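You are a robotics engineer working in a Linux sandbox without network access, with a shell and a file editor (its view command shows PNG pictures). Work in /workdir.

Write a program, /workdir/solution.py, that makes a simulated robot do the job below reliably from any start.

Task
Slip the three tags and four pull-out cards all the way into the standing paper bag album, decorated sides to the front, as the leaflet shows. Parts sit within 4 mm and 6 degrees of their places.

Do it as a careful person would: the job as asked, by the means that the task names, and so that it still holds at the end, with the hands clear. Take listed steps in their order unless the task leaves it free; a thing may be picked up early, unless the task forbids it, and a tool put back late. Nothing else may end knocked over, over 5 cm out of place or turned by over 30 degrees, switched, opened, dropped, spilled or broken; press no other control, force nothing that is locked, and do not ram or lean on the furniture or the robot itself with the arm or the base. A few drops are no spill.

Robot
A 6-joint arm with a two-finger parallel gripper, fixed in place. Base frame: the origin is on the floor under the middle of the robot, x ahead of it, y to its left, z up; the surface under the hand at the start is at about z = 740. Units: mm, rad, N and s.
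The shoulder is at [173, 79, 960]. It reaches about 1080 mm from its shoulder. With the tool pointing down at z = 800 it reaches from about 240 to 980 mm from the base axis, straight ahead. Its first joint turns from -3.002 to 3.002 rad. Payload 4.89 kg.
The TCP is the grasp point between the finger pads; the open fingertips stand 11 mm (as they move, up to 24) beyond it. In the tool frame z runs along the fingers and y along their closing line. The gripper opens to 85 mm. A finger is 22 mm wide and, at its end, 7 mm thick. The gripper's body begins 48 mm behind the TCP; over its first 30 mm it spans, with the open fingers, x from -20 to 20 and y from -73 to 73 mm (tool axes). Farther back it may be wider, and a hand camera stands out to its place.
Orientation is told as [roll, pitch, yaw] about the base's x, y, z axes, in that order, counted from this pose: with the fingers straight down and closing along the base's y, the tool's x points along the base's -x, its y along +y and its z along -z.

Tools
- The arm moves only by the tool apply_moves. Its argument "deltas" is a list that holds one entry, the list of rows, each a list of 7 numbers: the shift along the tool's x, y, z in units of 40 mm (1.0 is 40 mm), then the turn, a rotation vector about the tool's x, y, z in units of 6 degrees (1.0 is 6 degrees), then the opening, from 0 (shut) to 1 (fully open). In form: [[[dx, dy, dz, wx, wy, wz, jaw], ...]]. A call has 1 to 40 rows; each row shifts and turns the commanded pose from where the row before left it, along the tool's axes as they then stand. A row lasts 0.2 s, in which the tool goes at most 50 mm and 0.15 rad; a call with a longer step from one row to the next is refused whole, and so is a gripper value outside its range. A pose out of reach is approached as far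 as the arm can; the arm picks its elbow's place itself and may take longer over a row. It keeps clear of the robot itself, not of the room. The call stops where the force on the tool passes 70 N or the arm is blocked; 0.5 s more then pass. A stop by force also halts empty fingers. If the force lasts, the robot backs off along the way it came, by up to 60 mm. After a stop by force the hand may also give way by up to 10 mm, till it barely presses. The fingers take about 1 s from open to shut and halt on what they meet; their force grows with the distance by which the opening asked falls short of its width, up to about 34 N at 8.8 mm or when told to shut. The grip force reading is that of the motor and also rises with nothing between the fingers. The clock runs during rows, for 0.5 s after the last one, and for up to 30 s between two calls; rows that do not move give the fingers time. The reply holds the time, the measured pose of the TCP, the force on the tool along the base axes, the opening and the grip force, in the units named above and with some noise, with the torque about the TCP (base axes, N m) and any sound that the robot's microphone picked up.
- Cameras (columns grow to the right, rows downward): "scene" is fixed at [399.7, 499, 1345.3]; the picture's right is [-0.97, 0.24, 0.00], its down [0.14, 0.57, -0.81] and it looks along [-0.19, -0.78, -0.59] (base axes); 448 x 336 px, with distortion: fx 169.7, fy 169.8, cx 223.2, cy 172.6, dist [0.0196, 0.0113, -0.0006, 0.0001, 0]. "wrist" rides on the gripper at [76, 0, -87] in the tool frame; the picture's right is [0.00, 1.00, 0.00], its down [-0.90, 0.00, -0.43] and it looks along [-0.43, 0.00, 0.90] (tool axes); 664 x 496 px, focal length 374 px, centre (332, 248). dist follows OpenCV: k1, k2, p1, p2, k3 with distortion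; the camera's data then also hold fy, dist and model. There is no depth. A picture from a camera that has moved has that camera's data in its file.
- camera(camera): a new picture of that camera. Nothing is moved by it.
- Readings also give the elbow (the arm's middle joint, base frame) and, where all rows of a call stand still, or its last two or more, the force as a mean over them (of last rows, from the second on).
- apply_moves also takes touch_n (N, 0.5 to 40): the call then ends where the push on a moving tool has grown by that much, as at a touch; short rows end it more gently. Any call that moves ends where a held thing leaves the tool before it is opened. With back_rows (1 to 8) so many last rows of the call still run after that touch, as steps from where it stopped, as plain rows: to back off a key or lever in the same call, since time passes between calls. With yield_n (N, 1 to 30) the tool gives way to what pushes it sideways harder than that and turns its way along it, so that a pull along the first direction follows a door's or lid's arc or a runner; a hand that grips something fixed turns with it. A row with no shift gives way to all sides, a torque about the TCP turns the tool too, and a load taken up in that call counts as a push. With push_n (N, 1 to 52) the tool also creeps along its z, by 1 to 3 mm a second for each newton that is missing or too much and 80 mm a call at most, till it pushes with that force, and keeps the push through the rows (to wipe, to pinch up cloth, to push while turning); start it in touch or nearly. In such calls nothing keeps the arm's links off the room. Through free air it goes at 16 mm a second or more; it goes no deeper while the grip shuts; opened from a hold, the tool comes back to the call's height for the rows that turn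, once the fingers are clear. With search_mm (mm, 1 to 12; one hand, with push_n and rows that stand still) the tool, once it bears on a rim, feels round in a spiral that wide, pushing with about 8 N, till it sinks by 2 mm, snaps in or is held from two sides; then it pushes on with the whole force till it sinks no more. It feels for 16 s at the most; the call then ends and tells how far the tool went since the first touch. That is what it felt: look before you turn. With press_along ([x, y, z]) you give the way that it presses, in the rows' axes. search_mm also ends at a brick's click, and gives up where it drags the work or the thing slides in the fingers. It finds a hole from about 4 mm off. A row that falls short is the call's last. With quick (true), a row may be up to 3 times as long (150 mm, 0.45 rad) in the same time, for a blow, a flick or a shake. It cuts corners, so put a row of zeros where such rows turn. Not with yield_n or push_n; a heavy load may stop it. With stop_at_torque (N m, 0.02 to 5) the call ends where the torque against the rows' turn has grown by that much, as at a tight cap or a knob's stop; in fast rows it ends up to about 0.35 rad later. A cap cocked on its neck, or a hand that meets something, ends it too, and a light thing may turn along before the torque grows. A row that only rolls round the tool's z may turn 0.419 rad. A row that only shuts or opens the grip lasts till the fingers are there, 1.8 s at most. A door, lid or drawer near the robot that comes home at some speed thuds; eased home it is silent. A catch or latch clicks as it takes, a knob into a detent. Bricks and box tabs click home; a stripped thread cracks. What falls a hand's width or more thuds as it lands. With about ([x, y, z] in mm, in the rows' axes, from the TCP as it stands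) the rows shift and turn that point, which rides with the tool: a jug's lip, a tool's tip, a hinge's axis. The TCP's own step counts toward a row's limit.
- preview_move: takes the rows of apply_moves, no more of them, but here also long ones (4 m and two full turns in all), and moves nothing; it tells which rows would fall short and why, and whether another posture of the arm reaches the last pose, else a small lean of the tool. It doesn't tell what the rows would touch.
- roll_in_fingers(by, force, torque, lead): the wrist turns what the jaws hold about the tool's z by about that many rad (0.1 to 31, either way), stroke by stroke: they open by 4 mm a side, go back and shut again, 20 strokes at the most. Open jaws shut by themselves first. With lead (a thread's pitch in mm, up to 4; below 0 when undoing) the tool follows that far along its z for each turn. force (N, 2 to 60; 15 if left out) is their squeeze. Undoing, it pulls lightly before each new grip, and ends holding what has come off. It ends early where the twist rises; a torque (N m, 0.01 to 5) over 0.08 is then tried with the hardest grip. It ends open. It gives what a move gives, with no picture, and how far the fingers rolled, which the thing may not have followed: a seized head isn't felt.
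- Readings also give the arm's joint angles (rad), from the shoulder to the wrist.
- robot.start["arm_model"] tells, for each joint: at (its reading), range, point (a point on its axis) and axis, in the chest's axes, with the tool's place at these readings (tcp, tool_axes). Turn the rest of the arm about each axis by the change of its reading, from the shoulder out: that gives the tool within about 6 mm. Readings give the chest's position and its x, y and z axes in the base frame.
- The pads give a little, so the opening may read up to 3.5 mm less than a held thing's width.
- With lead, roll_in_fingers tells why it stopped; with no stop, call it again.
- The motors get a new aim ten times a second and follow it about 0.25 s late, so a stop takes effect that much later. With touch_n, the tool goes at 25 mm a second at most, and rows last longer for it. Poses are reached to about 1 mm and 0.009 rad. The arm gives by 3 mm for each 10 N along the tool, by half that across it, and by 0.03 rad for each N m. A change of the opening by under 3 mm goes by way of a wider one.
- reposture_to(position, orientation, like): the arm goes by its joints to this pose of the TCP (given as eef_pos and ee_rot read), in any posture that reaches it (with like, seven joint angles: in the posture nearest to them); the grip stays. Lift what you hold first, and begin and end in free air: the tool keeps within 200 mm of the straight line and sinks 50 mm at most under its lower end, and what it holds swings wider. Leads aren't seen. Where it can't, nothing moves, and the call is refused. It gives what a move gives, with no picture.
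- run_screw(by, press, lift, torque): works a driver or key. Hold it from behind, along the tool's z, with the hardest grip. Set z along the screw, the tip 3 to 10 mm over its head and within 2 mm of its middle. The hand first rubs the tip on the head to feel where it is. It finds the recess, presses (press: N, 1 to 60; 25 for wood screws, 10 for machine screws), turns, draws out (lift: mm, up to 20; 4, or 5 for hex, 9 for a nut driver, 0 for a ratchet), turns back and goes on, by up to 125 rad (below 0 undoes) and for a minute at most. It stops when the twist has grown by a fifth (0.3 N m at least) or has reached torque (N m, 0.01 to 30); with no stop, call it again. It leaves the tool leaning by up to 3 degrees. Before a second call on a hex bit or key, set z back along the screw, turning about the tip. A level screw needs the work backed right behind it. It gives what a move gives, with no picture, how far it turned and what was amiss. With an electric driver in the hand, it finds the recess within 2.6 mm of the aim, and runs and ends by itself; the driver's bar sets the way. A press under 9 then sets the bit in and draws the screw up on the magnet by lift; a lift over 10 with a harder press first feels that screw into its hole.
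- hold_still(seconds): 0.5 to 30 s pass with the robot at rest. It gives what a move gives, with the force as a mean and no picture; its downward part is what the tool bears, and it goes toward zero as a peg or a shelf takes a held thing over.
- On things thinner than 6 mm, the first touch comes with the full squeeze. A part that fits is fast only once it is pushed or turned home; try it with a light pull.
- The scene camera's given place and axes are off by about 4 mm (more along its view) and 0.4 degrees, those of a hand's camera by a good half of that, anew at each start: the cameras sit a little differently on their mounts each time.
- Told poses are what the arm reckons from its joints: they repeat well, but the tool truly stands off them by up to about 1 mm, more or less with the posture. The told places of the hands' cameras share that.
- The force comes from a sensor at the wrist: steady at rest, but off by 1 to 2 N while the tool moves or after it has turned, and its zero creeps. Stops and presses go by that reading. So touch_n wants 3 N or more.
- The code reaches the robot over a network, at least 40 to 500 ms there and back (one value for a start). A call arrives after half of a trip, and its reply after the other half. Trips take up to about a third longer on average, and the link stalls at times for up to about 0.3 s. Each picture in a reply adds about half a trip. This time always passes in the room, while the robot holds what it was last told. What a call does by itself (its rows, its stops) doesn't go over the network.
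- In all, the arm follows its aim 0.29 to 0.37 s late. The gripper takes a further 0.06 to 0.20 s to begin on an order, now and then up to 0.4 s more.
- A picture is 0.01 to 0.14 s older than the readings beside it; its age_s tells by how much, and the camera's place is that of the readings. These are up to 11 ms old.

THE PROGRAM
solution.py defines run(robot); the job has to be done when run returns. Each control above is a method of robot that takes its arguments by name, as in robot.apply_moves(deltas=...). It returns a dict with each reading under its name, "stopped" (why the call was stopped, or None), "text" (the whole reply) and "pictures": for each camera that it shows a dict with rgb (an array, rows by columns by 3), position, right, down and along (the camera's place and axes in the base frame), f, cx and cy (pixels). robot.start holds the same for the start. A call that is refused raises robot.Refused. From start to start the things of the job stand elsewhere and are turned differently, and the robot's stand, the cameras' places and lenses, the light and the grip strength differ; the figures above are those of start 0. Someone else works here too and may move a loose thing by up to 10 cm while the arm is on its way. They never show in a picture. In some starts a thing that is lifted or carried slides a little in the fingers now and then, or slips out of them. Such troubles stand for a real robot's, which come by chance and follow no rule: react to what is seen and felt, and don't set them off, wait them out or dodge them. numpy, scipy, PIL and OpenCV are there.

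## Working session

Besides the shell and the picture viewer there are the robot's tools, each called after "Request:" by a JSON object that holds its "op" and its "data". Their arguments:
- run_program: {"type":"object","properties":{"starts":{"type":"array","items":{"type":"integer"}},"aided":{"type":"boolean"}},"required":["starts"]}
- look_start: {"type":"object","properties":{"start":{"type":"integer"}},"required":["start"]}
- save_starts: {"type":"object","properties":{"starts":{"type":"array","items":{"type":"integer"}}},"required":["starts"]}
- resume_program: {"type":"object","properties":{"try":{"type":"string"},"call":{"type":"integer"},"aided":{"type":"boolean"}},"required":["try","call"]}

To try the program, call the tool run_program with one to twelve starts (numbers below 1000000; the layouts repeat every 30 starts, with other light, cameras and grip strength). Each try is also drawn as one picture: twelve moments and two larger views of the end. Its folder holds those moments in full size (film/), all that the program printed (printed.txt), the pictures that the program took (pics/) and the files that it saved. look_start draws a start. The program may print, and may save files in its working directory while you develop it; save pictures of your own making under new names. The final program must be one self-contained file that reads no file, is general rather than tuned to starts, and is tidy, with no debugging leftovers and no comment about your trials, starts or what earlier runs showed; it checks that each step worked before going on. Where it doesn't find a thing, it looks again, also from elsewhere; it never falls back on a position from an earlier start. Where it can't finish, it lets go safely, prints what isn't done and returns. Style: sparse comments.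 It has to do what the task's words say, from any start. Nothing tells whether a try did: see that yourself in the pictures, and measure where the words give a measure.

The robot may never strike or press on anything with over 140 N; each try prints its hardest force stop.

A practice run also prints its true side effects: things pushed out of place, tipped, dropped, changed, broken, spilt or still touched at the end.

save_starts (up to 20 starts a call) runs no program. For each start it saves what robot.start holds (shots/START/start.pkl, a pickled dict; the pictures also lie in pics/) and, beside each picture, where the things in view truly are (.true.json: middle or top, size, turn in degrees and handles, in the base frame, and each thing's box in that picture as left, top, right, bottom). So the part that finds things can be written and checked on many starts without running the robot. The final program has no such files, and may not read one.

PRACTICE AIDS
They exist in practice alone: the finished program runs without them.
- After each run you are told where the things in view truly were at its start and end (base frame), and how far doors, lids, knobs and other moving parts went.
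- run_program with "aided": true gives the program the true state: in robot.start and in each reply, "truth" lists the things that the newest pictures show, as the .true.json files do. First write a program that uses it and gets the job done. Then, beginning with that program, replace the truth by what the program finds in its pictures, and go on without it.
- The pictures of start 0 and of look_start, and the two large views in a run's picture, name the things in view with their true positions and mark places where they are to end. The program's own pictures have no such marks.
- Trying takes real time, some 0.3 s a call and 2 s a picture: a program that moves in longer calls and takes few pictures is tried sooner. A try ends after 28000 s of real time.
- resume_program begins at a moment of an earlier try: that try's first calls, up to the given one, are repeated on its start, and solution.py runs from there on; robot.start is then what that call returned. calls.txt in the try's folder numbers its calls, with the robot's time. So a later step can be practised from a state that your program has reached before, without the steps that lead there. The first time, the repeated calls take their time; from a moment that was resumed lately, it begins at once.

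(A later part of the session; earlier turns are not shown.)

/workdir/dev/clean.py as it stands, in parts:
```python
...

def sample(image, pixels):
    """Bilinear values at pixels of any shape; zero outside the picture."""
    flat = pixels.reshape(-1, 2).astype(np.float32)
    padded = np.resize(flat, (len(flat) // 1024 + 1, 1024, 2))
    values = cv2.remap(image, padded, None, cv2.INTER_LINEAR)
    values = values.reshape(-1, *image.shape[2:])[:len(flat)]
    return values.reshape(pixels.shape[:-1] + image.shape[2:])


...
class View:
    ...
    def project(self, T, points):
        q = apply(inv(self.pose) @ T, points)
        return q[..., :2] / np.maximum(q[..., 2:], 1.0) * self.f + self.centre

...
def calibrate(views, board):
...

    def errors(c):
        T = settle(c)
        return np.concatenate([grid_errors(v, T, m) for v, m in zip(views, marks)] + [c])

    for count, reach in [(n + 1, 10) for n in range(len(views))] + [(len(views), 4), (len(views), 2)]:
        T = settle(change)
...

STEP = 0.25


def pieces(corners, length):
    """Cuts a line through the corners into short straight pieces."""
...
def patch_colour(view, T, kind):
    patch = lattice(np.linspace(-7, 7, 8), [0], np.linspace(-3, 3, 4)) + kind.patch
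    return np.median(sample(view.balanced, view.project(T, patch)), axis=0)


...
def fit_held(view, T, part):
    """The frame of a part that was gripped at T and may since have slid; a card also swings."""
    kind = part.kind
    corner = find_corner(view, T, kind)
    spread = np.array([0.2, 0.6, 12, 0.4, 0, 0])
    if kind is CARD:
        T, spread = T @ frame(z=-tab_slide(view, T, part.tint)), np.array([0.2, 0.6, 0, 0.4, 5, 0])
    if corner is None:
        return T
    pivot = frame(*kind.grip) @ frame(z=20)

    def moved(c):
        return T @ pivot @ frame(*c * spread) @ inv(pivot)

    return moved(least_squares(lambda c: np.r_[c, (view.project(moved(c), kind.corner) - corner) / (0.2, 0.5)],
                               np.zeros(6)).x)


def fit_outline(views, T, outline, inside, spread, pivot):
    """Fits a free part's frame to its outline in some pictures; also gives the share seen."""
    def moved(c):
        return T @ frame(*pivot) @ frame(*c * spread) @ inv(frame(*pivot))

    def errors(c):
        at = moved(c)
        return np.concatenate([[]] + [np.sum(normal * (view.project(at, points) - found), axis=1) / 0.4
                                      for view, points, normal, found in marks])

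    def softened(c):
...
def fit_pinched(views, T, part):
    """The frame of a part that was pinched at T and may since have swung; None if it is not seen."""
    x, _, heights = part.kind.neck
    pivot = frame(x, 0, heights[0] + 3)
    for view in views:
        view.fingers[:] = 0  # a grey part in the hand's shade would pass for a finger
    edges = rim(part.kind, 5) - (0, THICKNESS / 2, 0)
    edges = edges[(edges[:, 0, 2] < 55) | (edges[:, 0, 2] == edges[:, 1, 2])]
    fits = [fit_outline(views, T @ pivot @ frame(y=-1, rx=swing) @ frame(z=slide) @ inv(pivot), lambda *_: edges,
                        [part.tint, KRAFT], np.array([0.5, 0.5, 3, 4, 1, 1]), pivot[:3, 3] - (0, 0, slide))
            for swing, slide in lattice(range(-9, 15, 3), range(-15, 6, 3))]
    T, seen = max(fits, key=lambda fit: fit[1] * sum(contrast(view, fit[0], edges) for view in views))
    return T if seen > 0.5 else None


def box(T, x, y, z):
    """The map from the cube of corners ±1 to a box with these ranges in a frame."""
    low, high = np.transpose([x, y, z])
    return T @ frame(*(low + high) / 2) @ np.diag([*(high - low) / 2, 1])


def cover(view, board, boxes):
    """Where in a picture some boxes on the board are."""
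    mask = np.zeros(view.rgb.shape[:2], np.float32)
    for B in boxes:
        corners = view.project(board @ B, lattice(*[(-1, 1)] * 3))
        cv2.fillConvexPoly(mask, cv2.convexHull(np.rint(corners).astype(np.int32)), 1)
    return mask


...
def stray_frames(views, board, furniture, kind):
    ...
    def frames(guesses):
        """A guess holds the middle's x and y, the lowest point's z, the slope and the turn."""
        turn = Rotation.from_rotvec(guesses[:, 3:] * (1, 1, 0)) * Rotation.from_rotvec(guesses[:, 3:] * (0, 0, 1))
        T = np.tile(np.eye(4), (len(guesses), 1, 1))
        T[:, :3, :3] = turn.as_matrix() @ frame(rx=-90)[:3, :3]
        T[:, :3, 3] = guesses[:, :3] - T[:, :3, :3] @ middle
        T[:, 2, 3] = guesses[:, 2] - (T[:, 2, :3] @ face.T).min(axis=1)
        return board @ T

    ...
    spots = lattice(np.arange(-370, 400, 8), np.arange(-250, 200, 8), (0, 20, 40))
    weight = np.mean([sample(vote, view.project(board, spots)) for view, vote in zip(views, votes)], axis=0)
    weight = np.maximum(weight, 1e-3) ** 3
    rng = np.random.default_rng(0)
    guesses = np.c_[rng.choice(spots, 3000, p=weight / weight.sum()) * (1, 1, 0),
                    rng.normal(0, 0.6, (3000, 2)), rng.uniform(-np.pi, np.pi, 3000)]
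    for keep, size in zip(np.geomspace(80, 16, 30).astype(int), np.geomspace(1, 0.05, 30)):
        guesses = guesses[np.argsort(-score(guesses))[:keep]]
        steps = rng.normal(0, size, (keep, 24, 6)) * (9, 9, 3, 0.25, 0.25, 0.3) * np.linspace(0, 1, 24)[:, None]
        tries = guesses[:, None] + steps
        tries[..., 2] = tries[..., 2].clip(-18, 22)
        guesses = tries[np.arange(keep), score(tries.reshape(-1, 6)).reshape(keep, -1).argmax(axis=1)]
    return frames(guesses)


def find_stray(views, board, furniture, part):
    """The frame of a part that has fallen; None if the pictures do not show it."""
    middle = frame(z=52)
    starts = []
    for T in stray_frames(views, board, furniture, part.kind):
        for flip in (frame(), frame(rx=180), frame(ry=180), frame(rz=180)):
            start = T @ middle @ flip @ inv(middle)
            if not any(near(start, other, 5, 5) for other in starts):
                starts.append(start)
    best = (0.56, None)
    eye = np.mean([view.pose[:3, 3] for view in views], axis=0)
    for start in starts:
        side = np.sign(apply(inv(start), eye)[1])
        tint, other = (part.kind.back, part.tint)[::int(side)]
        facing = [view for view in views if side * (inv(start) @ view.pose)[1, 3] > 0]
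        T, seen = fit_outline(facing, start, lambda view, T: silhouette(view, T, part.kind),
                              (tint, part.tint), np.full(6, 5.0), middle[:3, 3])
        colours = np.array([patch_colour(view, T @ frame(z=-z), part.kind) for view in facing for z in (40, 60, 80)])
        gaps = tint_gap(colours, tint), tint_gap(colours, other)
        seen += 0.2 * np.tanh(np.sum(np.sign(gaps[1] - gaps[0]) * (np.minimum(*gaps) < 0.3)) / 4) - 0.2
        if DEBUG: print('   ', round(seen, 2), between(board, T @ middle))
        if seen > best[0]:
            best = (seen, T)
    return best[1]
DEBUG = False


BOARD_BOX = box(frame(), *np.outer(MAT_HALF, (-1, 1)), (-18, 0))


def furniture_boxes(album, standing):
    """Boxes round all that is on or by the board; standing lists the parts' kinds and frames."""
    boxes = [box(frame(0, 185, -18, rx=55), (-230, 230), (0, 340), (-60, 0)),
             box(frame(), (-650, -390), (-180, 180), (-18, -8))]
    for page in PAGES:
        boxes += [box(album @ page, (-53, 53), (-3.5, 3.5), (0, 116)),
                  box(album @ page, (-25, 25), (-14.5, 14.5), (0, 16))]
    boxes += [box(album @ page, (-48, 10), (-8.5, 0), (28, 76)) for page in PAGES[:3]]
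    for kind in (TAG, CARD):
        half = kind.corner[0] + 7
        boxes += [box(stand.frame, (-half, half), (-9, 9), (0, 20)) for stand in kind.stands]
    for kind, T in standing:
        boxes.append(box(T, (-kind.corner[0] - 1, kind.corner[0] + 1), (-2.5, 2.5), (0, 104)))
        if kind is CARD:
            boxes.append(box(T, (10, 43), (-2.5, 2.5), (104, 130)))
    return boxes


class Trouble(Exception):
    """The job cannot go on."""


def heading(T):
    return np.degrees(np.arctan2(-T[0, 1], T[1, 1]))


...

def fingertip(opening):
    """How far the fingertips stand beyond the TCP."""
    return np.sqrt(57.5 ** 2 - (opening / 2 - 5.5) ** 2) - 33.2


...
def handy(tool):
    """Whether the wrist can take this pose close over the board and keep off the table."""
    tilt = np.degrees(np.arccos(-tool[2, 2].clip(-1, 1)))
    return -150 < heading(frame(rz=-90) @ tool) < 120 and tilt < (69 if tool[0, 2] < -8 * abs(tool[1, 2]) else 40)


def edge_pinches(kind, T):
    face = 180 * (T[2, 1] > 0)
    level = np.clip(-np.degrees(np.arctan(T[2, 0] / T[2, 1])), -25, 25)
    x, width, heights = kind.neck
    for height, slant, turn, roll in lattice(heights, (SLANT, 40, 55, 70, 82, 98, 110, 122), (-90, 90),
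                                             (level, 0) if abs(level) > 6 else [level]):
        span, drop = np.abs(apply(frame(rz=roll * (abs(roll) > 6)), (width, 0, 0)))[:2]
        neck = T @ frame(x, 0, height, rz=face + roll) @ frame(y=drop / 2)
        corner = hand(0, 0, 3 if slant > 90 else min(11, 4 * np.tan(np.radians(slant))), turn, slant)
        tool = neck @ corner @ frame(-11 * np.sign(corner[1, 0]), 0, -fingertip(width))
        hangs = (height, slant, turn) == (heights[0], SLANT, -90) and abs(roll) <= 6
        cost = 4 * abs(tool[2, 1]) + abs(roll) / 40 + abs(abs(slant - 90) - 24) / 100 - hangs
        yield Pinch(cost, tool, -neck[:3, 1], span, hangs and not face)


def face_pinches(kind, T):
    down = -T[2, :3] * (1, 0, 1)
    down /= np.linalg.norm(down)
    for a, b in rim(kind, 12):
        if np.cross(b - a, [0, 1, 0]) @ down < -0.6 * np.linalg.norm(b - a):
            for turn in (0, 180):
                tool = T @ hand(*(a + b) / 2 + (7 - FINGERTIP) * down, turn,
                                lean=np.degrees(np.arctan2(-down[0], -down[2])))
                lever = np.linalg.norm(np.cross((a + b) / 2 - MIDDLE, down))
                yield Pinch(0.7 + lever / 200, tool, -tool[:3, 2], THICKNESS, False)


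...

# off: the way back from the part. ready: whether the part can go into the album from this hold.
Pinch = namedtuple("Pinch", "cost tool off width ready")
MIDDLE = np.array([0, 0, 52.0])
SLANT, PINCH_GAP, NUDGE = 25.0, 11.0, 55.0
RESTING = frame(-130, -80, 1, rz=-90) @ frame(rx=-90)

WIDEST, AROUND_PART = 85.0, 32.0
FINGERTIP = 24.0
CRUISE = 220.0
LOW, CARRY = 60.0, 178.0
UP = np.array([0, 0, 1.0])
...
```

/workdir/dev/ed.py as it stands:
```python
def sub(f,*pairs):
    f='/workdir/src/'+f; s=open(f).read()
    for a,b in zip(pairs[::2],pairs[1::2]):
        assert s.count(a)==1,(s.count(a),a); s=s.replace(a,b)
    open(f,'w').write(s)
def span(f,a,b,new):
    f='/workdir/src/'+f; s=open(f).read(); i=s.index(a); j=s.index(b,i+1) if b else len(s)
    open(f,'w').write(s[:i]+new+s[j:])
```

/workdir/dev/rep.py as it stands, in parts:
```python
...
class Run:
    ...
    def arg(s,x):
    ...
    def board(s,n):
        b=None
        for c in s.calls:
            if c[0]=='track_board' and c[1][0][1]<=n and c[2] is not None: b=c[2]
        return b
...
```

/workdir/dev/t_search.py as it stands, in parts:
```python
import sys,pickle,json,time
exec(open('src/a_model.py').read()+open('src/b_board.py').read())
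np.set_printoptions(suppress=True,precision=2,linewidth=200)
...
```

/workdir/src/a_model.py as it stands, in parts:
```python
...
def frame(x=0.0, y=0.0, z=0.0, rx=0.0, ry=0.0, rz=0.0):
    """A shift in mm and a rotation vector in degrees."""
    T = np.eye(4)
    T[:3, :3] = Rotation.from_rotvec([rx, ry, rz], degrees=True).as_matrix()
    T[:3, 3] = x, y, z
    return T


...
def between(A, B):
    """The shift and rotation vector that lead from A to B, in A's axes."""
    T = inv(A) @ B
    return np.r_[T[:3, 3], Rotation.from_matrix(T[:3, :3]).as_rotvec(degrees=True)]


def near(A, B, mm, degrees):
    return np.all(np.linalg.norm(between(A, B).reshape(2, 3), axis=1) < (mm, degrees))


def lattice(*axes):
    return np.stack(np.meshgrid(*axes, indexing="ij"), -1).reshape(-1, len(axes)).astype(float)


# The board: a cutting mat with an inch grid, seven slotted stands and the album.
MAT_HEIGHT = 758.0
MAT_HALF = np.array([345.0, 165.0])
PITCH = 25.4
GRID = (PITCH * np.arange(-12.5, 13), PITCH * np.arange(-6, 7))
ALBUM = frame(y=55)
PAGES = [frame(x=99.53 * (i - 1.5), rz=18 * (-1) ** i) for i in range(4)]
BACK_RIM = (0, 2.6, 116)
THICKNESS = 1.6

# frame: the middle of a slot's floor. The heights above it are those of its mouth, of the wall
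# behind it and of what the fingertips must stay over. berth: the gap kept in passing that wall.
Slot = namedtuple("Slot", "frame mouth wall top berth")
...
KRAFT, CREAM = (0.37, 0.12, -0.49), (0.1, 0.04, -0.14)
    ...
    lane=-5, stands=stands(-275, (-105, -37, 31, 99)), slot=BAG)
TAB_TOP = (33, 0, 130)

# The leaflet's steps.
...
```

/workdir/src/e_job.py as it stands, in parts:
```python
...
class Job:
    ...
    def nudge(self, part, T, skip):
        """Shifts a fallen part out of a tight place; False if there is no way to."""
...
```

```bash
cd /workdir && cat src/e_job.py; cat dev/strays.py dev/drop.py dev/build.sh
```

```text
WIDEST, AROUND_PART = 85.0, 32.0
FINGERTIP = 24.0
CRUISE = 220.0
LOW, CARRY = 60.0, 178.0
UP = np.array([0, 0, 1.0])
AIMS = [(0, 0.4), (0, 1.0), (1.3, 0.6), (-1.3, 0.6), (0, 1.8), (2.6, 0.8), (-2.6, 0.8)]
OVERVIEW = hand(0, -85, 350, -90)
OVER_ALBUM = hand(0, 100, 300, -90, -12)
CALIBRATION = [hand(0, -140, 260, -90, 20), hand(0, -40, 230, -90, -25), hand(20, -70, 230, -170),
               hand(-120, -70, 230, -45), hand(60, -70, 230, 0, 0, -20), hand(40, -70, 230, 0, 0, 20)]
SURVEY = [hand(220, -40, 300, -90, -16), hand(150, 95, 260, -180), OVER_ALBUM, hand(-170, 95, 270),
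          hand(-220, -40, 300, -90, -16), hand(0, -90, 300, -90, -8)]
LOOKOUTS = [frame(x, y, MAT_HEIGHT, rz=-90) @ hand(0, 0, 400, -90)
            for x, y in [(560, 0), (560, -250), (560, 250), (400, 0), (720, 0)]]


class Job:
    def __init__(self, robot):
        self.arm = Arm(robot)
        self.board = None
        self.album = ALBUM
        self.stands = {}
        self.left = list(PARTS)
        self.held = None

    def find_board(self):
        """Looks round till two pictures agree on where the board is."""
        arm = self.arm
        for lookout in [None] + LOOKOUTS:
            if lookout is not None:
                arm.move((lookout, 40))
            guess = search_board(arm.look())[0]
            for _ in range(3):
                if guess is None or guess[0, 1] < 0.5 or not arm.move((guess @ OVERVIEW, 40)):
                    break
                view = arm.look()
                found, score = search_board(view)
                if found is not None and score > 0.4 and near(found, guess, 15, 3):
                    self.board = track_board(view, found, (5, 5, 5, 0.3, 0.3, 1), (6, 3))
                    if self.board is not None:
                        return view
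                guess = found
        raise Trouble("the board was not found")

    def calibrate_camera(self):
        for _ in range(3):
            views = [self.find_board()]
            for pose in CALIBRATION:
                self.arm.move((self.board @ pose, 40))
                views.append(self.arm.look())
            result = calibrate(views, self.board)
            if result is not None:
                self.board, self.arm.mount = result
                return
        raise Trouble("the camera's pictures of the board do not agree")

    def look(self):
        """A picture in which the board has been followed; None if it has left its place."""
        view = self.arm.look()
        board = track_board(view, self.board)
        if board is None:
            return None
        self.board = board
        return view

    def look_from(self, pose):
        """A picture from a pose over the board, wherever the board has got to."""
        for _ in range(3):
            self.arm.travel(self.board @ pose)
            view = self.look()
            if view is not None:
                return view
            self.rise(350)
            self.find_board()
        raise Trouble("the board's grid cannot be followed")

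    def rise(self, height, stride=20):
        gain = MAT_HEIGHT + height - self.arm.pose[2, 3]
        if gain > 0:
            self.arm.move((frame(z=gain) @ self.arm.pose, stride))

    def slot(self, part):
        slot = part.kind.slot
        return slot._replace(frame=self.album @ PAGES[part.page] @ slot.frame)

    def measure_album(self):
        for shift in (0, -20, 20):
            view = self.look_from(frame(shift, shift / 2) @ OVER_ALBUM)
            album, seen = fit_album(view, self.board @ ALBUM)
            if seen > 0.5:
                self.album = inv(self.board) @ album
                return
            self.find_board()
        raise Trouble("the album does not stand in its feet")

    def sort_parts(self, kind):
        """Tells by their colours which part is in which stand."""
        parts = [part for part in PARTS if part.kind is kind]
        middle = np.mean([stand.frame for stand in kind.stands], axis=0)
        view = self.look_from(middle @ hand(-20, -130, 330, tip=22))
        colours = np.array([patch_colour(view, self.board @ stand.frame, kind) for stand in kind.stands])
        order = linear_sum_assignment([tint_gap(colours, part.tint) for part in parts])[1]
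        self.stands.update({part.name: kind.stands[i] for part, i in zip(parts, order)})

    def find_in(self, slot, part, far=110):
        """Where the part stands on the floor of a slot, by two pictures that agree; else None.

        With every other picture taken from far, they also tell its height.
        """
        play = np.degrees(2.0 / slot.mouth)
        tops = [], []
        for i, (side, away) in enumerate([(0, 110), (45, far), (-35, 110), (-10, far)]):
            view = self.look_from(slot.frame @ hand(part.kind.grip[0] - 20 + side, -away,
                                                    CRUISE - slot.frame[2, 3], tip=10 + away / 11))
            found = fit_part(view, self.board @ slot.frame, slot.mouth, part, (3, 1.2, 0, play, 0, 0))
            if found is not None:
                top = apply(inv(self.board @ slot.frame) @ found, part.kind.patch) - part.kind.patch
                for other in tops[1 - i % 2]:
                    if abs(top[0] - other[0]) < 2 and abs(top[1] - other[1]) < 4:
                        return slot.frame @ frame((top[0] + other[0]) / 2)
                tops[i % 2].append(top)
        return None

    def seated(self, part):
        return self.find_in(self.slot(part), part, far=220) is not None

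    def take(self, part, place):
        """Draws the part out of its stand; whether it is held."""
        arm = self.arm
        x, _, z = part.kind.grip
        grip = place @ hand(x, 0, z + FINGERTIP)
        arm.release(AROUND_PART, wait=False)
        arm.travel(self.board @ frame(z=85) @ grip)
        if self.look() is None or not arm.move((self.board @ grip, 5), touch_n=5):
            return False
        arm.grip(THICKNESS)
        self.look()
        off = between(self.board @ grip, arm.pose)
        self.held = frame(-off[0], 0, -off[2], ry=-off[4]) @ inv(grip) @ place
        if arm.holding:
            arm.move((frame(z=30) @ arm.pose, 10), (frame(z=LOW) @ arm.pose, 20))
        return arm.holding

    def clear(self, part, route):
        """Whether the hand and the held part touch nothing on a route of tool poses over the board."""
        half = part.kind.corner[0] + 6
        sheet = lattice(np.linspace(-half, half, 18), (-4, 0, 4), np.arange(-6, 110, 6))
        points = np.r_[hand_points(self.arm.reading["opening"]), apply(self.held, sheet)]
        furniture = self.furniture(part)
        return not any(collides(apply(T, points) - (0, 0, 8), furniture)
                       for a, b in zip(route, route[1:]) for T in way(a, b, 12))

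    def bring(self, part, place):
        """Takes the part from its stand to its page, low over the bare mat where a fall does no harm."""
        x, y, page = place[0, 3], min(place[1, 3], 0), self.slot(part).frame[0, 3]
        spots = [place, frame(x, y), frame(x - np.sign(x) * (2 * part.kind.corner[0] + 15), y),
                 frame(page, part.kind.lane, rx=-12)]
        for height in (LOW, CARRY):
            route = [frame(z=height) @ spot @ inv(self.held) for spot in spots]
            if self.clear(part, route):
                break
        self.arm.travel(*self.board @ route, self.board @ frame(z=CARRY - height) @ route[-1])

    def in_grip(self, part, above):
        """The present frame in the tool of a part held by its faces; None if it is gone."""
        arm = self.arm
        view = self.look_from(above @ frame(y=-40) @ inv(self.held))
        if not arm.holding:
            return None
        trimming = max(0.0, arm.reading["opening"] - THICKNESS)
        return inv(arm.pose) @ fit_held(view, arm.pose @ frame(y=-trimming / 2) @ self.held, part)

    def in_pinch(self, part, above):
        """The same for a part held by its edges, which is seen against several backgrounds."""
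        arm, views = self.arm, []
        self.carry(part, above @ frame(y=-160) @ inv(self.held))
        for y in (-160, -100, -40):
            arm.travel(self.board @ above @ frame(y=y) @ inv(self.held))
            views.append(self.look() or arm.look())
            views[-1].told = inv(arm.pose) @ views[-1].told
        return fit_pinched(views, self.held, part) if arm.holding else None

    def insert(self, part, slot):
        """Lowers the held part into a slot as far as the fingers allow; False if it does not go in."""
        arm = self.arm
        high = CARRY - slot.frame[2, 3]
        by_edges = arm.reading["opening"] > 10
        berth, top = (max(slot.berth, 1.5), slot.top + 20) if by_edges else (slot.berth, slot.top + 2.5)

        def at(x, y, z):
            return self.board @ slot.frame @ frame(x, y, z) @ inv(held)

        for dx, dy in AIMS:
            held = (self.in_pinch if by_edges else self.in_grip)(part, slot.frame @ frame(z=high))
            if held is None:
                return False
            arm.move((at(0, -40, high - 15), 15), (at(dx, -berth, high - 15), 15),
                     (at(dx, -berth, high - 30), 5))
            if self.look() is None and not by_edges:
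                continue
            clear = arm.holding and arm.move((at(dx, -berth, slot.wall + 9), 3), touch_n=3)
            if clear and (self.look() is not None or by_edges) and arm.holding:
                clear = arm.move((at(dx, -berth, slot.wall - 2), 1.5),
                                 (at(dx, dy + by_edges, max(slot.mouth + 2, slot.wall - 15)), 1.5),
                                 (at(dx, dy + by_edges, slot.mouth - 8), 1.2), touch_n=3)
                if clear:
                    self.look()
                    end = max(-4, top - apply(inv(held), (0, 0, FINGERTIP))[2])
                    arm.move((at(dx / 2, 0, end + 5), 5), (at(dx / 2, 0, end), 1.2), touch_n=3.5)
                    if between(self.board @ slot.frame, arm.pose @ held)[2] < max(end + 5, slot.mouth - 20):
                        return True
            if not arm.holding:
                return False
            self.rise(at(0, 0, high - 15)[2, 3] - MAT_HEIGHT, 8)
        return False

    def let_go(self):
        arm = self.arm
        if arm.gripping:
            arm.release(arm.reading["opening"] + 7.5)
        self.rise(CRUISE, 15)
        arm.release(WIDEST, wait=False)

    def furniture(self, part):
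        """All that stands round while this part is on its way."""
        return furniture_boxes(self.album, [
            (other.kind, (self.stands[other.name] if other in self.left else self.slot(other)).frame)
            for other in PARTS if other is not part])

    def carry(self, part, goal):
        """Takes the held part to a tool pose over the board, no higher than need be."""
        start = inv(self.board) @ self.arm.pose
        for lift in range(25, 300, 45):
            route = [frame(z=lift) @ start, frame(z=max(0, start[2, 3] + lift - goal[2, 3])) @ goal]
            if self.clear(part, route):
                break
        self.arm.travel(*self.board @ route, self.board @ goal)

    def lay_down(self, part):
        """Lays the held part on the bare mat, face up if it can, and lets go."""
        arm, held = self.arm, self.held
        points = hand_points(arm.reading["opening"])
        corners = apply(held, np.insert(part.kind.outline, 1, 0, axis=1))
        for spin, face, slope in lattice((0, 45, -45, 90, -90, 135, -135, 180), (0, 180), (0, 30, 60)):
            tool = RESTING @ frame(rx=slope) @ frame(ry=spin) @ frame(rz=face) @ frame(*-MIDDLE) @ inv(held)
            lowest = [apply(tool, p)[:, 2].min() for p in (points, corners)]
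            if handy(tool) and lowest[0] > lowest[1] - 5:
                break
        tool = frame(z=1 - min(lowest)) @ tool
        self.carry(part, frame(z=25) @ tool)
        if arm.holding:
            arm.move((self.board @ tool, 3), touch_n=3)
        self.let_go()

    def seek(self, part):
        """The frame on the board of a part that is neither in its stand nor in the album."""
        for shift in (frame(), frame(40, -60, 30), frame(-60, 30, 60)):
            views = []
            for pose in SURVEY:
                views.append(self.look_from(shift @ pose))
                views[-1].told = inv(self.board) @ views[-1].told
            T = find_stray(views, np.eye(4), self.furniture(part), part)
            if T is not None:
                return T
        raise Trouble(f"the {part.name} is nowhere to be seen")

    def hover(self, tool, off, opening):
        """Goes high over a pose; False if the arm could not lift a part from there."""
        self.arm.release(opening, wait=False)
        return self.arm.move((self.board @ frame(*12 * off[:2], max(170, CRUISE - tool[2, 3])) @ tool, 40))

    def feel_down(self, tool, off):
        """Goes down to a pose and on till it touches; False if something is in the way."""
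        def at(height):
            return self.board @ frame(*height * off) @ tool

        if not self.arm.move((at(12), 5), touch_n=5):
            return False
        self.arm.look()
        self.arm.move((at(4), 2), (at(-3), 0.7), touch_n=3)
        return True

    def pinch_up(self, pinch, side):
        """Shuts on a fallen part and eases it off what it rests on; whether it is held."""
        arm = self.arm
        if not self.feel_down(pinch.tool, pinch.off):
            return False
        arm.grip(pinch.width)
        if not arm.holding or arm.reading["opening"] > pinch.width + 3:
            return False
        arm.move((frame(*self.board[:3, :3] @ (10 * side + (0, 0, 3))) @ arm.pose, 4))
        return arm.holding

    def nudge(self, part, T, skip):
        """Shifts a fallen part out of a tight place; False if there is no way to."""
        arm = self.arm
        for tool, shift in islice(free_nudges(part.kind, T, self.furniture(part)), skip, skip + 6):
            if self.hover(tool, UP, 0):
                if self.feel_down(tool, UP):
                    arm.move((frame(*self.board[:3, :3] @ shift) @ arm.pose, 3), touch_n=7)
                self.let_go()
                return True
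        return False

    def pick_up(self, part):
        """Gets a fallen part into a hold from which it can go in, laying it out anew if need be."""
        misses, nudged = 0, []
        for _ in range(16):
            T = self.seek(part)
            pinches = list(islice(free_pinches(part.kind, T, self.furniture(part)), 12))
            pinches = pinches[misses // 2:] + pinches[:misses // 2]
            pinch = next((p for p in pinches if self.hover(p.tool, p.off, p.width + PINCH_GAP)), None)
            if (pinch is None or misses > 2) and self.nudge(part, T, 4 * sum(near(T, n, 8, 8) for n in nudged)):
                misses, nudged = 0, nudged + [T]
                continue
            if pinch is None:
                raise Trouble(f"the {part.name} lies where the fingers cannot get at it")
            self.held = inv(pinch.tool) @ T
            if not self.pinch_up(pinch, upper_side(T)):
                misses += 1
                self.let_go()
            elif pinch.ready:
                return
            else:
                misses = 0
                self.lay_down(part)
        raise Trouble(f"the {part.name} cannot be picked up")

    def press_home(self, part, slot):
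        """Pushes a part that may have stuck on its way down with the shut fingertips."""
        top = max(z for _, z in part.kind.outline)
        tool = self.board @ slot.frame @ hand(part.kind.patch[0], 0, top + FINGERTIP, -90)
        self.arm.release(0, wait=False)
        self.arm.travel(frame(z=75) @ tool)
        self.arm.move((frame(z=0.5) @ tool, 3), touch_n=4)
        self.let_go()

    def put_in(self, part):
        """Puts the held part into the album; whether it then sits in its place."""
        slot = self.slot(part)
        inserted = self.insert(part, slot)
        if self.arm.holding and not inserted:
            self.lay_down(part)
            return False
        self.let_go()
        if self.seated(part):
            return True
        if inserted:
            self.press_home(part, slot)
        return inserted and self.seated(part)

    def place(self, part):
        """Gets a part into the album from wherever it is; whether it had to be picked up."""
        fallen = False
        for _ in range(8):
            self.measure_album()
            place = self.find_in(self.stands[part.name], part)
            if place is None:
                fallen = True
                self.pick_up(part)
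            elif self.take(part, place):
                self.bring(part, place)
            if self.arm.holding and self.put_in(part):
                return fallen
            self.let_go()
        raise Trouble(f"the {part.name} does not go in")

    def fill_album(self):
        for _ in range(2 * len(PARTS)):
            fallen = self.place(self.left[0])
            self.left.pop(0)
            if fallen:
                self.left = [part for part in PARTS if part in self.left or not self.seated(part)]
            if not self.left:
                return
        raise Trouble("the parts do not stay in the album")

    def withdraw(self):
        """Puts down what may still be in the hand and gets clear."""
        arm = self.arm
        if arm.holding:
            with suppress(Trouble):
                self.lay_down(self.left[0])
        if arm.holding:
            arm.move((frame(z=MAT_HEIGHT + FINGERTIP - arm.pose[2, 3]) @ arm.pose, 4), touch_n=3)
        self.let_go()
        self.rise(350)


def run(robot):
    job = Job(robot)
    try:
        job.calibrate_camera()
        for kind in (CARD, TAG):
            job.sort_parts(kind)
        job.fill_album()
        print("All tags and cards are in the album.")
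    except (Trouble, robot.Refused) as trouble:
        print(f"Stopped: {trouble}. Not in the album: {', '.join(part.name for part in job.left)}.")
    with suppress(Trouble, robot.Refused):
        job.withdraw()
exec(open('/workdir/dev/rep.py').read())
from multiprocessing import Pool
import io,contextlib
def one(a):
    global DEBUG
    d,i=a; r=Run(d); c=r.calls[i]; views,B,fb,part=[r.arg(x) for x in c[1]]; DEBUG=True
    f=io.StringIO()
    with contextlib.redirect_stdout(f): T=find_stray(views,B,fb,part)
    sc=sorted([float(l.split()[0]) for l in f.getvalue().split('\n') if l.strip()])[::-1]
    tr=[t for v in views for t in v.d['truth'] if part.name.split()[0] in t['name']]
    if not tr: return (d[5:],views[-1].n,part.name[:4],'notruth',sc[0])
    t=tr[-1]; Bd=r.board(views[-1].n); tc=apply(inv(Bd),t['centre'])
    e=99 if T is None else np.linalg.norm(apply(T,(0,0,52 if part.kind is TAG else 65))-tc)
    return (d[5:],views[-1].n,part.name[:4],round(float(e),1),sc[0],tc.round(),t.get('tilt'))
if __name__=='__main__':
    cv2.setNumThreads(1)
    jobs=[(d,i) for a in sys.argv[1:] for d in sorted(glob.glob(a)) for i,c in enumerate(Run(d).calls) if c[0]=='find_stray']
    res=Pool(os.cpu_count()).map(one,jobs,1)
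    good=[x for x in res if x[3]!='notruth' and x[3]<2.5]
    print(len(res),'good',len(good),'scores',np.percentile([x[4] for x in good],[0,5,25,50,100]))
    for x in res:
        if x[3]=='notruth' or x[3]>=2.5 or x[4]<0.6: print(*x)

# ---- development: let go of each part once on its way, to practise picking it up ----
import zlib
_D = dict(done=set(), rng=None)
_bring = Job.bring
def _bring2(self, part, place):
    arm, held, slot = self.arm, self.held, self.slot(part)
    if _D['rng'] is None: _D['rng'] = np.random.default_rng(zlib.crc32(np.asarray(arm.robot.start['pictures']['wrist']['rgb']).tobytes()))
    rng = _D['rng']
    if part.name in _D['done'] or rng.random() > (0.4 if part.kind is TAG else 0.8): return _bring(self, part, place)
    _D['done'].add(part.name)
    goals = []
    arm.travel = lambda *g: goals.extend(g)
    _bring(self, part, place)
    del arm.travel
    goals += [self.board @ slot.frame @ frame(0, y, CARRY - slot.frame[2, 3] - z) @ inv(held) for y, z in ((-40, 0), (-1, 15))]
    fine, legs = [arm.pose], [0]
    for k, g in enumerate(goals):
        w = way(fine[-1], g, 4); fine += w; legs += [k] * len(w)
    i = rng.integers(1, len(fine))
    arm.move(*[(g, 40) for g in goals[:legs[i]] + [fine[i] @ held @ frame(z=100) @ frame(ry=rng.uniform(-8, 1) * (part.kind is CARD)) @ frame(z=-100) @ inv(held)]])
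    _log('DROP', apply(inv(self.board) @ arm.pose @ held, (0, 0, 0)))
    arm.release(arm.reading['opening'] + 5); arm.grip(0)
Job.bring = _bring2
_pu, _fp, _dg = Job.pick_up, free_pinches, Job.nudge
def _pu2(self, part):
    _D['nopinch'] = _D['rng'].random() < 0.5
    return _pu(self, part)
def _dg2(self, *a):
    _D['nopinch'] = False
    return _dg(self, *a)
def free_pinches(*a): return [] if _D['nopinch'] else _fp(*a)
Job.pick_up, Job.nudge = _pu2, _dg2
#!/bin/sh
cd /workdir
cat src/*.py > dev/clean.py
if [ "$1" = final ]; then cp dev/clean.py solution.py; else cat dev/clean.py dev/logger.py $1 > solution.py; fi
python3 -c "import ast;exec(open('solution.py').read())" && wc -l dev/clean.py
```

```bash
cd /workdir && nproc && ls runs | tail -40 && time timeout 570 python3 dev/strays.py 'runs/021_*' 'runs/024_*'
```

```text
2
019_start10
019_start21
019_start22
019_start5
019_start7
020_start1
020_start2
020_start3
020_start4
020_start7
021_start0
021_start10
021_start13
021_start18
021_start21
021_start30
021_start36
021_start38
021_start40
021_start43
021_start6
021_start8
022_start18
023_start3
024_start31
024_start32
024_start33
024_start34
024_start35
024_start37
024_start39
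024_start41
025_start31
025_start33
025_start34
025_start35
025_start37
025_start39
025_start41
025_start42
55 good 37 scores [0.62 0.77 0.87 0.92 0.97]
024_start31 58 flor 380.2 0.58 [-421.   68.  -17.] 0
024_start31 64 flor 99.0 0.48 [-421.   67.  -18.] 0
024_start31 70 flor 99.0 0.49 [-421.   68.  -17.] 0
024_start32 86 flor 99.0 0.55 [-194.   28.   64.] 86
024_start34 25 lace 2.6 0.8 [ 252. -125.   12.] 164
024_start34 32 lace 3.0 0.92 [-129.  -81.    0.] 178
024_start34 100 lace 99.0 0.39 [-168.   48.   84.] 90
024_start34 106 lace 99.0 0.39 [-168.   48.   84.] 90
024_start35 118 fern 99.0 0.39 [-65.  58. 142.] 92
024_start35 125 fern 99.0 0.35 [-65.  58. 141.] 92
024_start35 131 fern 99.0 0.4 [-65.  58. 142.] 92
024_start35 137 fern 99.0 0.34 [-65.  58. 142.] 92
024_start37 99 flor 99.0 0.55 [-401.  -48.   -8.] 172
024_start37 106 flor 99.0 0.49 [-401.  -48.   -8.] 172
024_start37 112 flor 99.0 0.47 [-401.  -48.   -8.] 172
024_start37 118 flor 99.0 0.52 [-401.  -48.   -8.] 172
024_start41 58 flor 83.5 0.6 [-149.   43.   65.] 83
024_start41 135 dott 99.0 0.23 [-138.   -4.   12.] 9
real	3m51.513s
user	7m25.855s
sys	0m7.326s
```

```bash
cd /workdir && cat > dev/strays2.py <<'EOF'
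exec(open('/workdir/dev/strays.py').read().split("if __name__")[0])
if __name__=='__main__':
    cv2.setNumThreads(1)
    jobs=[]
    for a in sys.argv[1:]:
        for d in sorted(glob.glob(a)):
            r=Run(d); seen=[]
            for i,c in enumerate(r.calls):
                if c[0]!='find_stray': continue
                views,B,fb,part=[r.arg(x) for x in c[1]]
                tr=[t for v in views for t in v.d['truth'] if part.name.split()[0] in t['name']]
                key=np.array(tr[-1]['centre']) if tr else np.zeros(3)
                if any(np.linalg.norm(key-s)<4 for s in seen): continue
                seen.append(key); jobs.append((d,i))
    res=Pool(os.cpu_count()).map(one,jobs,1)
    good=[x for x in res if x[3]!='notruth' and x[3]<2.5]
    print(len(res),'good',len(good),'scores',np.percentile([x[4] for x in good],[0,5,25,50,100]))
    for x in res:
        if x[3]=='notruth' or x[3]>=2.5 or x[4]<0.7: print(*x)
EOF
time timeout 570 python3 dev/strays2.py 'runs/025_*'; cat dev/case.py
```

```text
45 good 43 scores [0.72 0.75 0.82 0.87 0.97]
025_start35 47 butt 99.0 0.32 [37. 29. 50.] 73
025_start39 150 flor 4.5 0.82 [-273.  -18.   60.] 110
# usage: case.py run:n ...  -> the survey views in which the part shows, with the fit
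exec(open('/workdir/dev/rep.py').read())
ims=[]
for s in sys.argv[1:]:
    d,n=s.split(':'); n=int(n); r=Run('runs/'+d.replace('_','_start'))
    c=[c for c in r.calls if c[0]=='find_stray' and c[1][0][-1][1]==n][0]
    a=[r.arg(x) for x in c[1]]; T=c[2]; part=a[3]; B=r.board(n)
    ts=[t for v in a[0] for t in v.d['truth'] if t['name'][:4]==part.name[:4]]
    P=apply(inv(B),ts[0]['centre']); print(s,part.name,P.round(),{k:ts[0].get(k) for k in('yaw','tilt','foot_top_z')},None if T is None else apply(T,(0,0,52 if part.kind is TAG else 65)).round())
    e=pieces(np.insert(part.kind.outline+part.kind.outline[:1],1,0,axis=1),7)
    vs=sorted(a[0],key=lambda v:np.abs((v.project(np.eye(4),P)-v.centre)/v.centre).max())[:4]
    for v in vs:
        c=v.project(np.eye(4),P); k=1.5; lo=c-105
        im=cv2.warpAffine((255*(v.rgb/255)**0.7).astype(np.uint8),np.array([[k,0,-k*lo[0]],[0,k,-k*lo[1]]]),(315,315),flags=cv2.INTER_CUBIC)
        if T is not None:
            for q in v.project(T,e[:,0]): cv2.circle(im,tuple(np.rint((q-lo)*k).astype(int).tolist()),1,(0,255,255),-1)
        cv2.putText(im,d+' '+str(v.n),(3,14),0,0.5,(255,0,255),1); ims.append(im)
save('/tmp/o.png',ims,4)
real	3m23.426s
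user	5m47.164s
sys	0m4.980s
```

```bash
cd /workdir && cp -r src src_v26 && cat dev/logger.py dev/ed.py dev/s.sh && awk 'length>110{print FILENAME": "FNR": "length}' src/*.py
```

```text
# ---- development logging ----
import pickle, time as _time, traceback
np.set_printoptions(suppress=True, precision=2, linewidth=200)
_L = dict(n=0, truth=None, t=0, f=None)
def _log(*a):
    if _L['f'] is None: _L['f'] = open('log.txt', 'w')
    print(f"{_L['t']:6.1f} #{_L['n']-1}", *a, file=_L['f'], flush=True)
def _short(x):
    if isinstance(x, np.ndarray) and x.shape == (4, 4): return between(np.eye(4), x)
    if isinstance(x, View): return 'view'
    if isinstance(x, Part): return x.name
    if isinstance(x, Kind): return 'TAG' if x is TAG else 'CARD'
    if isinstance(x, tuple): return [_short(y) for y in x]
    if isinstance(x, (float, np.floating)): return round(float(x), 3)
    return x
_CALLS = []
def _keep(x):
    if isinstance(x, View): return ('view', x.n, x.mount, x.told)
    if isinstance(x, Part): return ('part', x.name)
    if isinstance(x, Kind): return ('kind', _short(x))
    if callable(x): return None
    if isinstance(x, Slot): return tuple(x)
    if isinstance(x, list): return [_keep(y) for y in x]
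    return x
def _wrap(name, show):
    f = globals()[name]
    def g(*a, **k):
        r = f(*a, **k)
        _CALLS.append((name, [_keep(x) for x in a], r))
        if show: _log(name, show(a, r))
        return r
    globals()[name] = g
_wrap('search_board', lambda a, r: _short(r))
_wrap('track_board', lambda a, r: None if r is None else between(a[1], r))
_wrap('calibrate', lambda a, r: _short(r))
_wrap('fit_edges', lambda a, r: (between(a[1], r[0]), round(r[1], 2)))
_wrap('fit_album', None)
_wrap('fit_part', lambda a, r: (a[3].name, None if r is None else round(float(tint_gap(patch_colour(a[0], r, a[3].kind), a[3].tint)), 2)))
_wrap('find_corner', lambda a, r: r)
_wrap('fit_held', lambda a, r: between(a[1], r))
_wrap('find_stray', lambda a, r: None if r is None else (a[3].name, apply(r, (0, 0, 52)), 'up' if r[2, 1] < 0 else 'DOWN', 'tilt', round(np.degrees(np.arccos(abs(r[2, 1])))), 'top', round(np.degrees(np.arctan2(r[1, 2], r[0, 2])))))
def _method(cls, name):
    f = getattr(cls, name)
    def g(self, *a, **k):
        _log('>>', name, *[_short(x) for x in a if isinstance(x, (Part, Kind))])
        r = f(self, *a, **k)
        _log('<<', name, _short(r))
        return r
    setattr(cls, name, g)
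for _n in ('find_board', 'find_in', 'take', 'insert', 'place', 'pick_up', 'pinch_up', 'lay_down', 'nudge', 'press_home'):
    _method(Job, _n)
_wrap('fit_pinched', lambda a, r: np.full(6, 99.) if r is None else between(a[1], r))
_look = Arm.look
def _look2(self):
    before = self.pose.copy()
    v = _look(self); v.n = _L['n'] - 1
    _CALLS.append(('look', [v.n], (self.pose.copy(), before)))
    _log('look off', between(before, self.pose))
    return v
Arm.look = _look2
class _Robot:
    def __init__(s, r): s.r = r; s.start = r.start; s.Refused = r.Refused; s.last = r.start
    def __getattr__(s, n): return getattr(s.r, n)
    def camera(s, camera):
        r = s.r.camera(camera=camera)
        d = {k: v for k, v in s.last.items() if k != 'pictures'}
        d['truth'] = r.get('truth'); d['pictures'] = r['pictures']
        pickle.dump(d, open(f"v{_L['n']:03d}.pkl", 'wb')); _L['n'] += 1
        return r
    def apply_moves(s, deltas, **k):
        was = s.last['opening']
        r = s.last = s.r.apply_moves(deltas=deltas, **k); _L['t'] = r['time']
        extra = [l for l in r['text'].split('\n') if l.split(':')[0] not in ('time', 'eef_pos', 'ee_rot', 'force', 'mean force', 'wrist_torque', 'opening', 'grip_force', 'joint angles', 'elbow', 'chest position', 'chest axes', "joints allow a turn about the tool's z of")]
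        _log('move', len(deltas[0]), k, r['eef_pos'], 'F', r['force'], 'T', r['wrist_torque'], 'open', r['opening'], [e[:70] for e in extra], 'SLIPPED' if 0.7 < was < 6 and r['opening'] <= 0.7 else '')
        return r
_run = run
def run(robot):
    try:
        _run(_Robot(robot))
    except Exception:
        print(traceback.format_exc()[-600:])
    pickle.dump(_CALLS, open('fcalls.pkl', 'wb'))
def sub(f,*pairs):
    f='/workdir/src/'+f; s=open(f).read()
    for a,b in zip(pairs[::2],pairs[1::2]):
        assert s.count(a)==1,(s.count(a),a); s=s.replace(a,b)
    open(f,'w').write(s)
def span(f,a,b,new):
    f='/workdir/src/'+f; s=open(f).read(); i=s.index(a); j=s.index(b,i+1) if b else len(s)
    open(f,'w').write(s[:i]+new+s[j:])
#!/bin/sh
cd /workdir; date; python3 dev/summ.py "runs/$1" -q | sed -E 's/#[0-9]+\[-(1[0-4]|9)[0-9],-[78][0-9] (up|DOWN) t[0-4] a-?[0-3]\]/R\2/g; s/ (ok|slip|no) / /g; s/ (ok|slip|no) / /g; s/got lay (T[0-9]+ )?RDOWN got lay (T[0-9]+ )?Rup got/FLIPGOT/g; s/got lay (T[0-9]+ )?Rup got/LAYGOT/g' | cut -c1-500
src/c_things.py: 187: 111
src/c_tray.py: 43: 113
src/c_tray.py: 84: 114
src/c_tray.py: 109: 112
src/c_tray.py: 133: 117
src/d_pinch.py: 39: 114
src/e_job.py: 314: 112
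```

```bash
cd /workdir && cat > /tmp/e.py <<'EOF'
exec(open('/workdir/dev/ed.py').read())
sub('a_model.py',
'''# The board: a cutting mat''',
'''def box(T, x, y, z):
    """The map from the cube with corners at -1 and 1 to a box with these ranges in a frame."""
    low, high = np.transpose([x, y, z])
    return T @ frame(*(low + high) / 2) @ np.diag([*(high - low) / 2, 1])


UP = np.array([0, 0, 1.0])

# The board: a cutting mat''',
'''PITCH = 25.4
''','''BOARD_BOX = box(frame(), *np.outer(MAT_HALF, (-1, 1)), (-18, 0))
PITCH = 25.4
''',
'''BACK_RIM = (0, 2.6, 116)
THICKNESS = 1.6
''','''BACK_RIM = (0, 2.6, 116)
''',
'''TAB_TOP = (33, 0, 130)
''','''THICKNESS = 1.6
MIDDLE = np.array([0, 0, 52.0])
TAB_TOP = (33, 0, 130)
''',
''']


def sample(''',''']

# Pixels between the samples across an edge.
STEP = 0.25


def sample(''')
sub('c_things.py','''

STEP = 0.25
''','')
span('c_things.py','''    return moved(least_squares(lambda c: np.r_[c, (view''','''

def fit_outline''','''    def errors(c):
        return np.r_[c, (view.project(moved(c), kind.corner) - corner) / (0.2, 0.5)]

    return moved(least_squares(errors, np.zeros(6)).x)
''')
span('c_things.py','''    fits = [fit_outline(views, T @ pivot''','''    T, seen = max(''','''    fits = []
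    for swing, slide in lattice(range(-9, 15, 3), range(-15, 6, 3)):
        start = T @ pivot @ frame(y=-1, rx=swing) @ frame(z=slide) @ inv(pivot)
        fits.append(fit_outline(views, start, lambda *_: edges, [part.tint, KRAFT],
                                np.array([0.5, 0.5, 3, 4, 1, 1]), pivot[:3, 3] - (0, 0, slide)))
''')
s=open('/workdir/src/c_tray.py').read()
i=s.index('def furniture_boxes'); fb=s[i:].rstrip('\n')+'\n'
s=s[:s.index('DEBUG = False')]
s='\n\n'+fb+'\n\n'+s[s.index('def cover('):]
open('/workdir/src/c_tray.py','w').write(s)
sub('c_tray.py',"        if DEBUG: print('   ', round(seen, 2), between(board, T @ middle))\n",'',
'''        turn = Rotation.from_rotvec(guesses[:, 3:] * (1, 1, 0)) * Rotation.from_rotvec(guesses[:, 3:] * (0, 0, 1))
''','''        slope, turn = (Rotation.from_rotvec(guesses[:, 3:] * axes) for axes in (1 - UP, UP))
''','turn.as_matrix() @','(slope * turn).as_matrix() @',
'''        steps = rng.normal(0, size, (keep, 24, 6)) * (9, 9, 3, 0.25, 0.25, 0.3) * np.linspace(0, 1, 24)[:, None]
        tries = guesses[:, None] + steps
''','''        steps = rng.normal(0, size, (keep, 24, 6)) * (9, 9, 3, 0.25, 0.25, 0.3)
        tries = guesses[:, None] + steps * np.linspace(0, 1, 24)[:, None]
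''',
'''    middle = frame(z=52)
''','''    middle = frame(*MIDDLE)
''','np.full(6, 5.0), middle[:3, 3])','np.full(6, 5.0), MIDDLE)',
'''        colours = np.array([patch_colour(view, T @ frame(z=-z), part.kind) for view in facing for z in (40, 60, 80)])
''','''        colours = np.array([patch_colour(view, T @ frame(z=-z), part.kind)
                            for view in facing for z in (40, 60, 80)])
''')
span('d_pinch.py','''

# off: the way back''',None,'')
sub('d_pinch.py','''

def fingertip(''','''

# off: the way back from the part. ready: whether the part can go into the album from this hold.
Pinch = namedtuple("Pinch", "cost tool off width ready")
SLANT = 25.0
PINCH_GAP = 11.0
NUDGE = 55.0


def fingertip(''',
'''    return -150 < heading(frame(rz=-90) @ tool) < 120 and tilt < (69 if tool[0, 2] < -8 * abs(tool[1, 2]) else 40)
''','''    homeward = tool[0, 2] < -8 * abs(tool[1, 2])
    return -150 < heading(frame(rz=-90) @ tool) < 120 and tilt < (69 if homeward else 40)
''',
'''def edge_pinches(kind, T):
''','''def edge_pinches(kind, T):
    """Pinches across a tag or a card's tab, for a part that lies."""
''',
'''def face_pinches(kind, T):
''','''def face_pinches(kind, T):
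    """Pinches of the two faces by the upper rim, for a part that leans."""
''')
sub('d_arm.py','''

class Trouble(''','''

WIDEST = 85.0
FINGERTIP = 24.0


class Trouble(''')
span('e_job.py','''
WIDEST, AROUND''','OVERVIEW = ','''

AROUND_PART = 32.0
RESTING = frame(-130, -80, 1, rz=-90) @ frame(rx=-90)

# Heights over the mat: of the empty hand, and of a held part's foot on its way and at the album.
CRUISE, LOW, CARRY = 220.0, 60.0, 178.0

# Offsets from the middle of a slot's mouth, tried in turn.
AIMS = [(0, 0.4), (0, 1.0), (1.3, 0.6), (-1.3, 0.6), (0, 1.8), (2.6, 0.8), (-2.6, 0.8)]

# Where to look from: the lookouts are in the base frame, the rest over the board.
''')
sub('e_job.py','''            if (pinch is None or misses > 2) and self.nudge(part, T, 4 * sum(near(T, n, 8, 8) for n in nudged)):
''','''            repeats = sum(near(T, earlier, 8, 8) for earlier in nudged)
            if (pinch is None or misses > 2) and self.nudge(part, T, 4 * repeats):
''')
EOF
python3 /tmp/e.py && for f in src/*.py; do tail -c1 $f | xxd | grep -q 0a || echo >> $f; done; dev/build.sh dev/drop.py; awk 'length>110{print FILENAME": "FNR": "length}' src/*.py
python3 - <<'EOF'
import re
s=open('/workdir/dev/clean.py').read()
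print([s[:m.start()].count('\n') for m in re.finditer(r'\n\n\n\n',s)], [s[:m.start()].count('\n') for m in re.finditer(r'[^\n]\n\n?(def|class) ',s)])
EOF
sed -i "s/sc=sorted(.*/sc=[1]/" dev/strays.py
```

```text
1267 dev/clean.py
src/c_things.py: 187: 111
src/c_tray.py: 43: 113
src/c_tray.py: 84: 114
src/c_tray.py: 109: 112
src/c_tray.py: 133: 117
src/d_pinch.py: 39: 114
src/e_job.py: 314: 112
[299] []Traceback (most recent call last):
  File "/tmp/e.py", line 2, in <module>
    sub('a_model.py',
    ~~~^^^^^^^^^^^^^^
    '''# The board: a cutting mat''',
    ^^^^^^^^^^^^^^^^^^^^^^^^^^^^^^^^^
    ...<30 lines>...
    
    
    def sample(''')
    ^^^^^^^^^^^^^^^
  File "<string>", line 4, in sub
AssertionError: (0, ']\n\n\ndef sample(')
```

```bash
cd /workdir && python3 - <<'EOF'
s=open('/tmp/e.py').read()
s=s.replace(""",
''']


def sample(''',''']

# Pixels between the samples across an edge.
STEP = 0.25


def sample(''')""",""")""").replace("""sub('c_things.py','''

STEP = 0.25
''','')""","""sub('c_things.py','STEP = 0.25','# Pixels between the samples across an edge.\\nSTEP = 0.25')""")
open('/tmp/e.py','w').write(s)
EOF
python3 /tmp/e.py && dev/build.sh dev/drop.py; awk 'length>110{print FILENAME": "FNR": "length}' src/*.py
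python3 - <<'EOF'
import re
s=open('/workdir/dev/clean.py').read()
print([s[:m.start()].count('\n') for m in re.finditer(r'\n\n\n\n',s)], [s[:m.start()].count('\n') for m in re.finditer(r'[^\n]\n\n?(def|class) ',s)])
EOF
```

```text
src/c_things.py: 188: 111
src/c_tray.py: 43: 113
src/c_tray.py: 84: 114
src/c_tray.py: 109: 112
src/c_tray.py: 133: 117
src/d_pinch.py: 39: 114
src/e_job.py: 314: 112
[299] []Traceback (most recent call last):
  File "/tmp/e.py", line 27, in <module>
    span('c_things.py','''    return moved(least_squares(lambda c: np.r_[c, (view''','''
    ~~~~^^^^^^^^^^^^^^^^^^^^^^^^^^^^^^^^^^^^^^^^^^^^^^^^^^^^^^^^^^^^^^^^^^^^^^^^^^^^^^^^
    
    
    ...<3 lines>...
        return moved(least_squares(errors, np.zeros(6)).x)
        ^^^^^^^^^^^^^^^^^^^^^^^^^^^^^^^^^^^^^^^^^^^^^^^^^^
    ''')
    ^^^^
  File "<string>", line 7, in span
ValueError: substring not found
```

```bash
cd /workdir && cp src_v26/* src/ && python3 - <<'EOF'
s=open('/tmp/e.py').read()
s=s.replace("""'''

def fit_outline''','''    def errors""","""None,'''    def errors""")
s=s.replace("span('c_things.py','''    fits =","span('c_tray.py','''    fits =")
s=s.replace("s='\\n\\n'+fb+","s=s[:s.index('def box(')]+fb+")
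open('/tmp/e.py','w').write(s)
EOF
python3 /tmp/e.py && dev/build.sh dev/drop.py; awk 'length>110{print FILENAME": "FNR": "length}' src/*.py
python3 - <<'EOF'
import re
s=open('/workdir/dev/clean.py').read()
print([s[:m.start()].count('\n') for m in re.finditer(r'\n\n\n\n',s)], [s[:m.start()].count('\n') for m in re.finditer(r'[^\n]\n\n?(def|class) ',s)])
EOF
diff <(cat src_v26/*.py) dev/clean.py | grep -c '^[<>]'; sed -n 295,306p dev/clean.py
```

```text
1285 dev/clean.py
[309] []
116
    vote = view.coloured - view.plain
    furniture = [apply(ALBUM @ page, lattice(np.linspace(-45, 45, 7), [0], [8, 40, 75, 108]))
                 for page in PAGES]
    furniture += [apply(stand.frame, lattice(kind.corner[0] * np.linspace(-1, 1, 7), [-4, 4], [14]))
                  for kind in (TAG, CARD) for stand in kind.stands]
    furniture = np.concatenate(furniture)
    shifts = PITCH * lattice(np.arange(-24.5, 25), np.arange(-18, 19), [0])
    best = (-np.inf, None)
    for quarter in range(4):
        T = crossing @ frame(rz=90 * quarter)
        score = sample(vote, view.project(T, shifts[:, None] + furniture)).sum(axis=1)
        beyond = np.abs(apply(inv(T), places)[:, :2] - shifts[:, None, :2]) > MAT_HALF
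```

```bash
cd /workdir && head -5 src/c_things.py | cat -A | cut -c1-60; tail -3 src/b_board.py | cat -A | cut -c1-60; python3 - <<'EOF'
import glob
for f in sorted(glob.glob('/workdir/src/*.py')):
    s=open(f).read().strip('\n')+'\n'
    open(f,'w').write(s if 'a_model' in f else '\n\n'+s)
EOF
dev/build.sh dev/drop.py
```

```text
$
$
# Pixels between the samples across an edge.$
STEP = 0.25$
$
            best = (score.max(), T @ frame(*shifts[np.argmax
    return best[1], best[0] / len(furniture)$
$
1284 dev/clean.py
```

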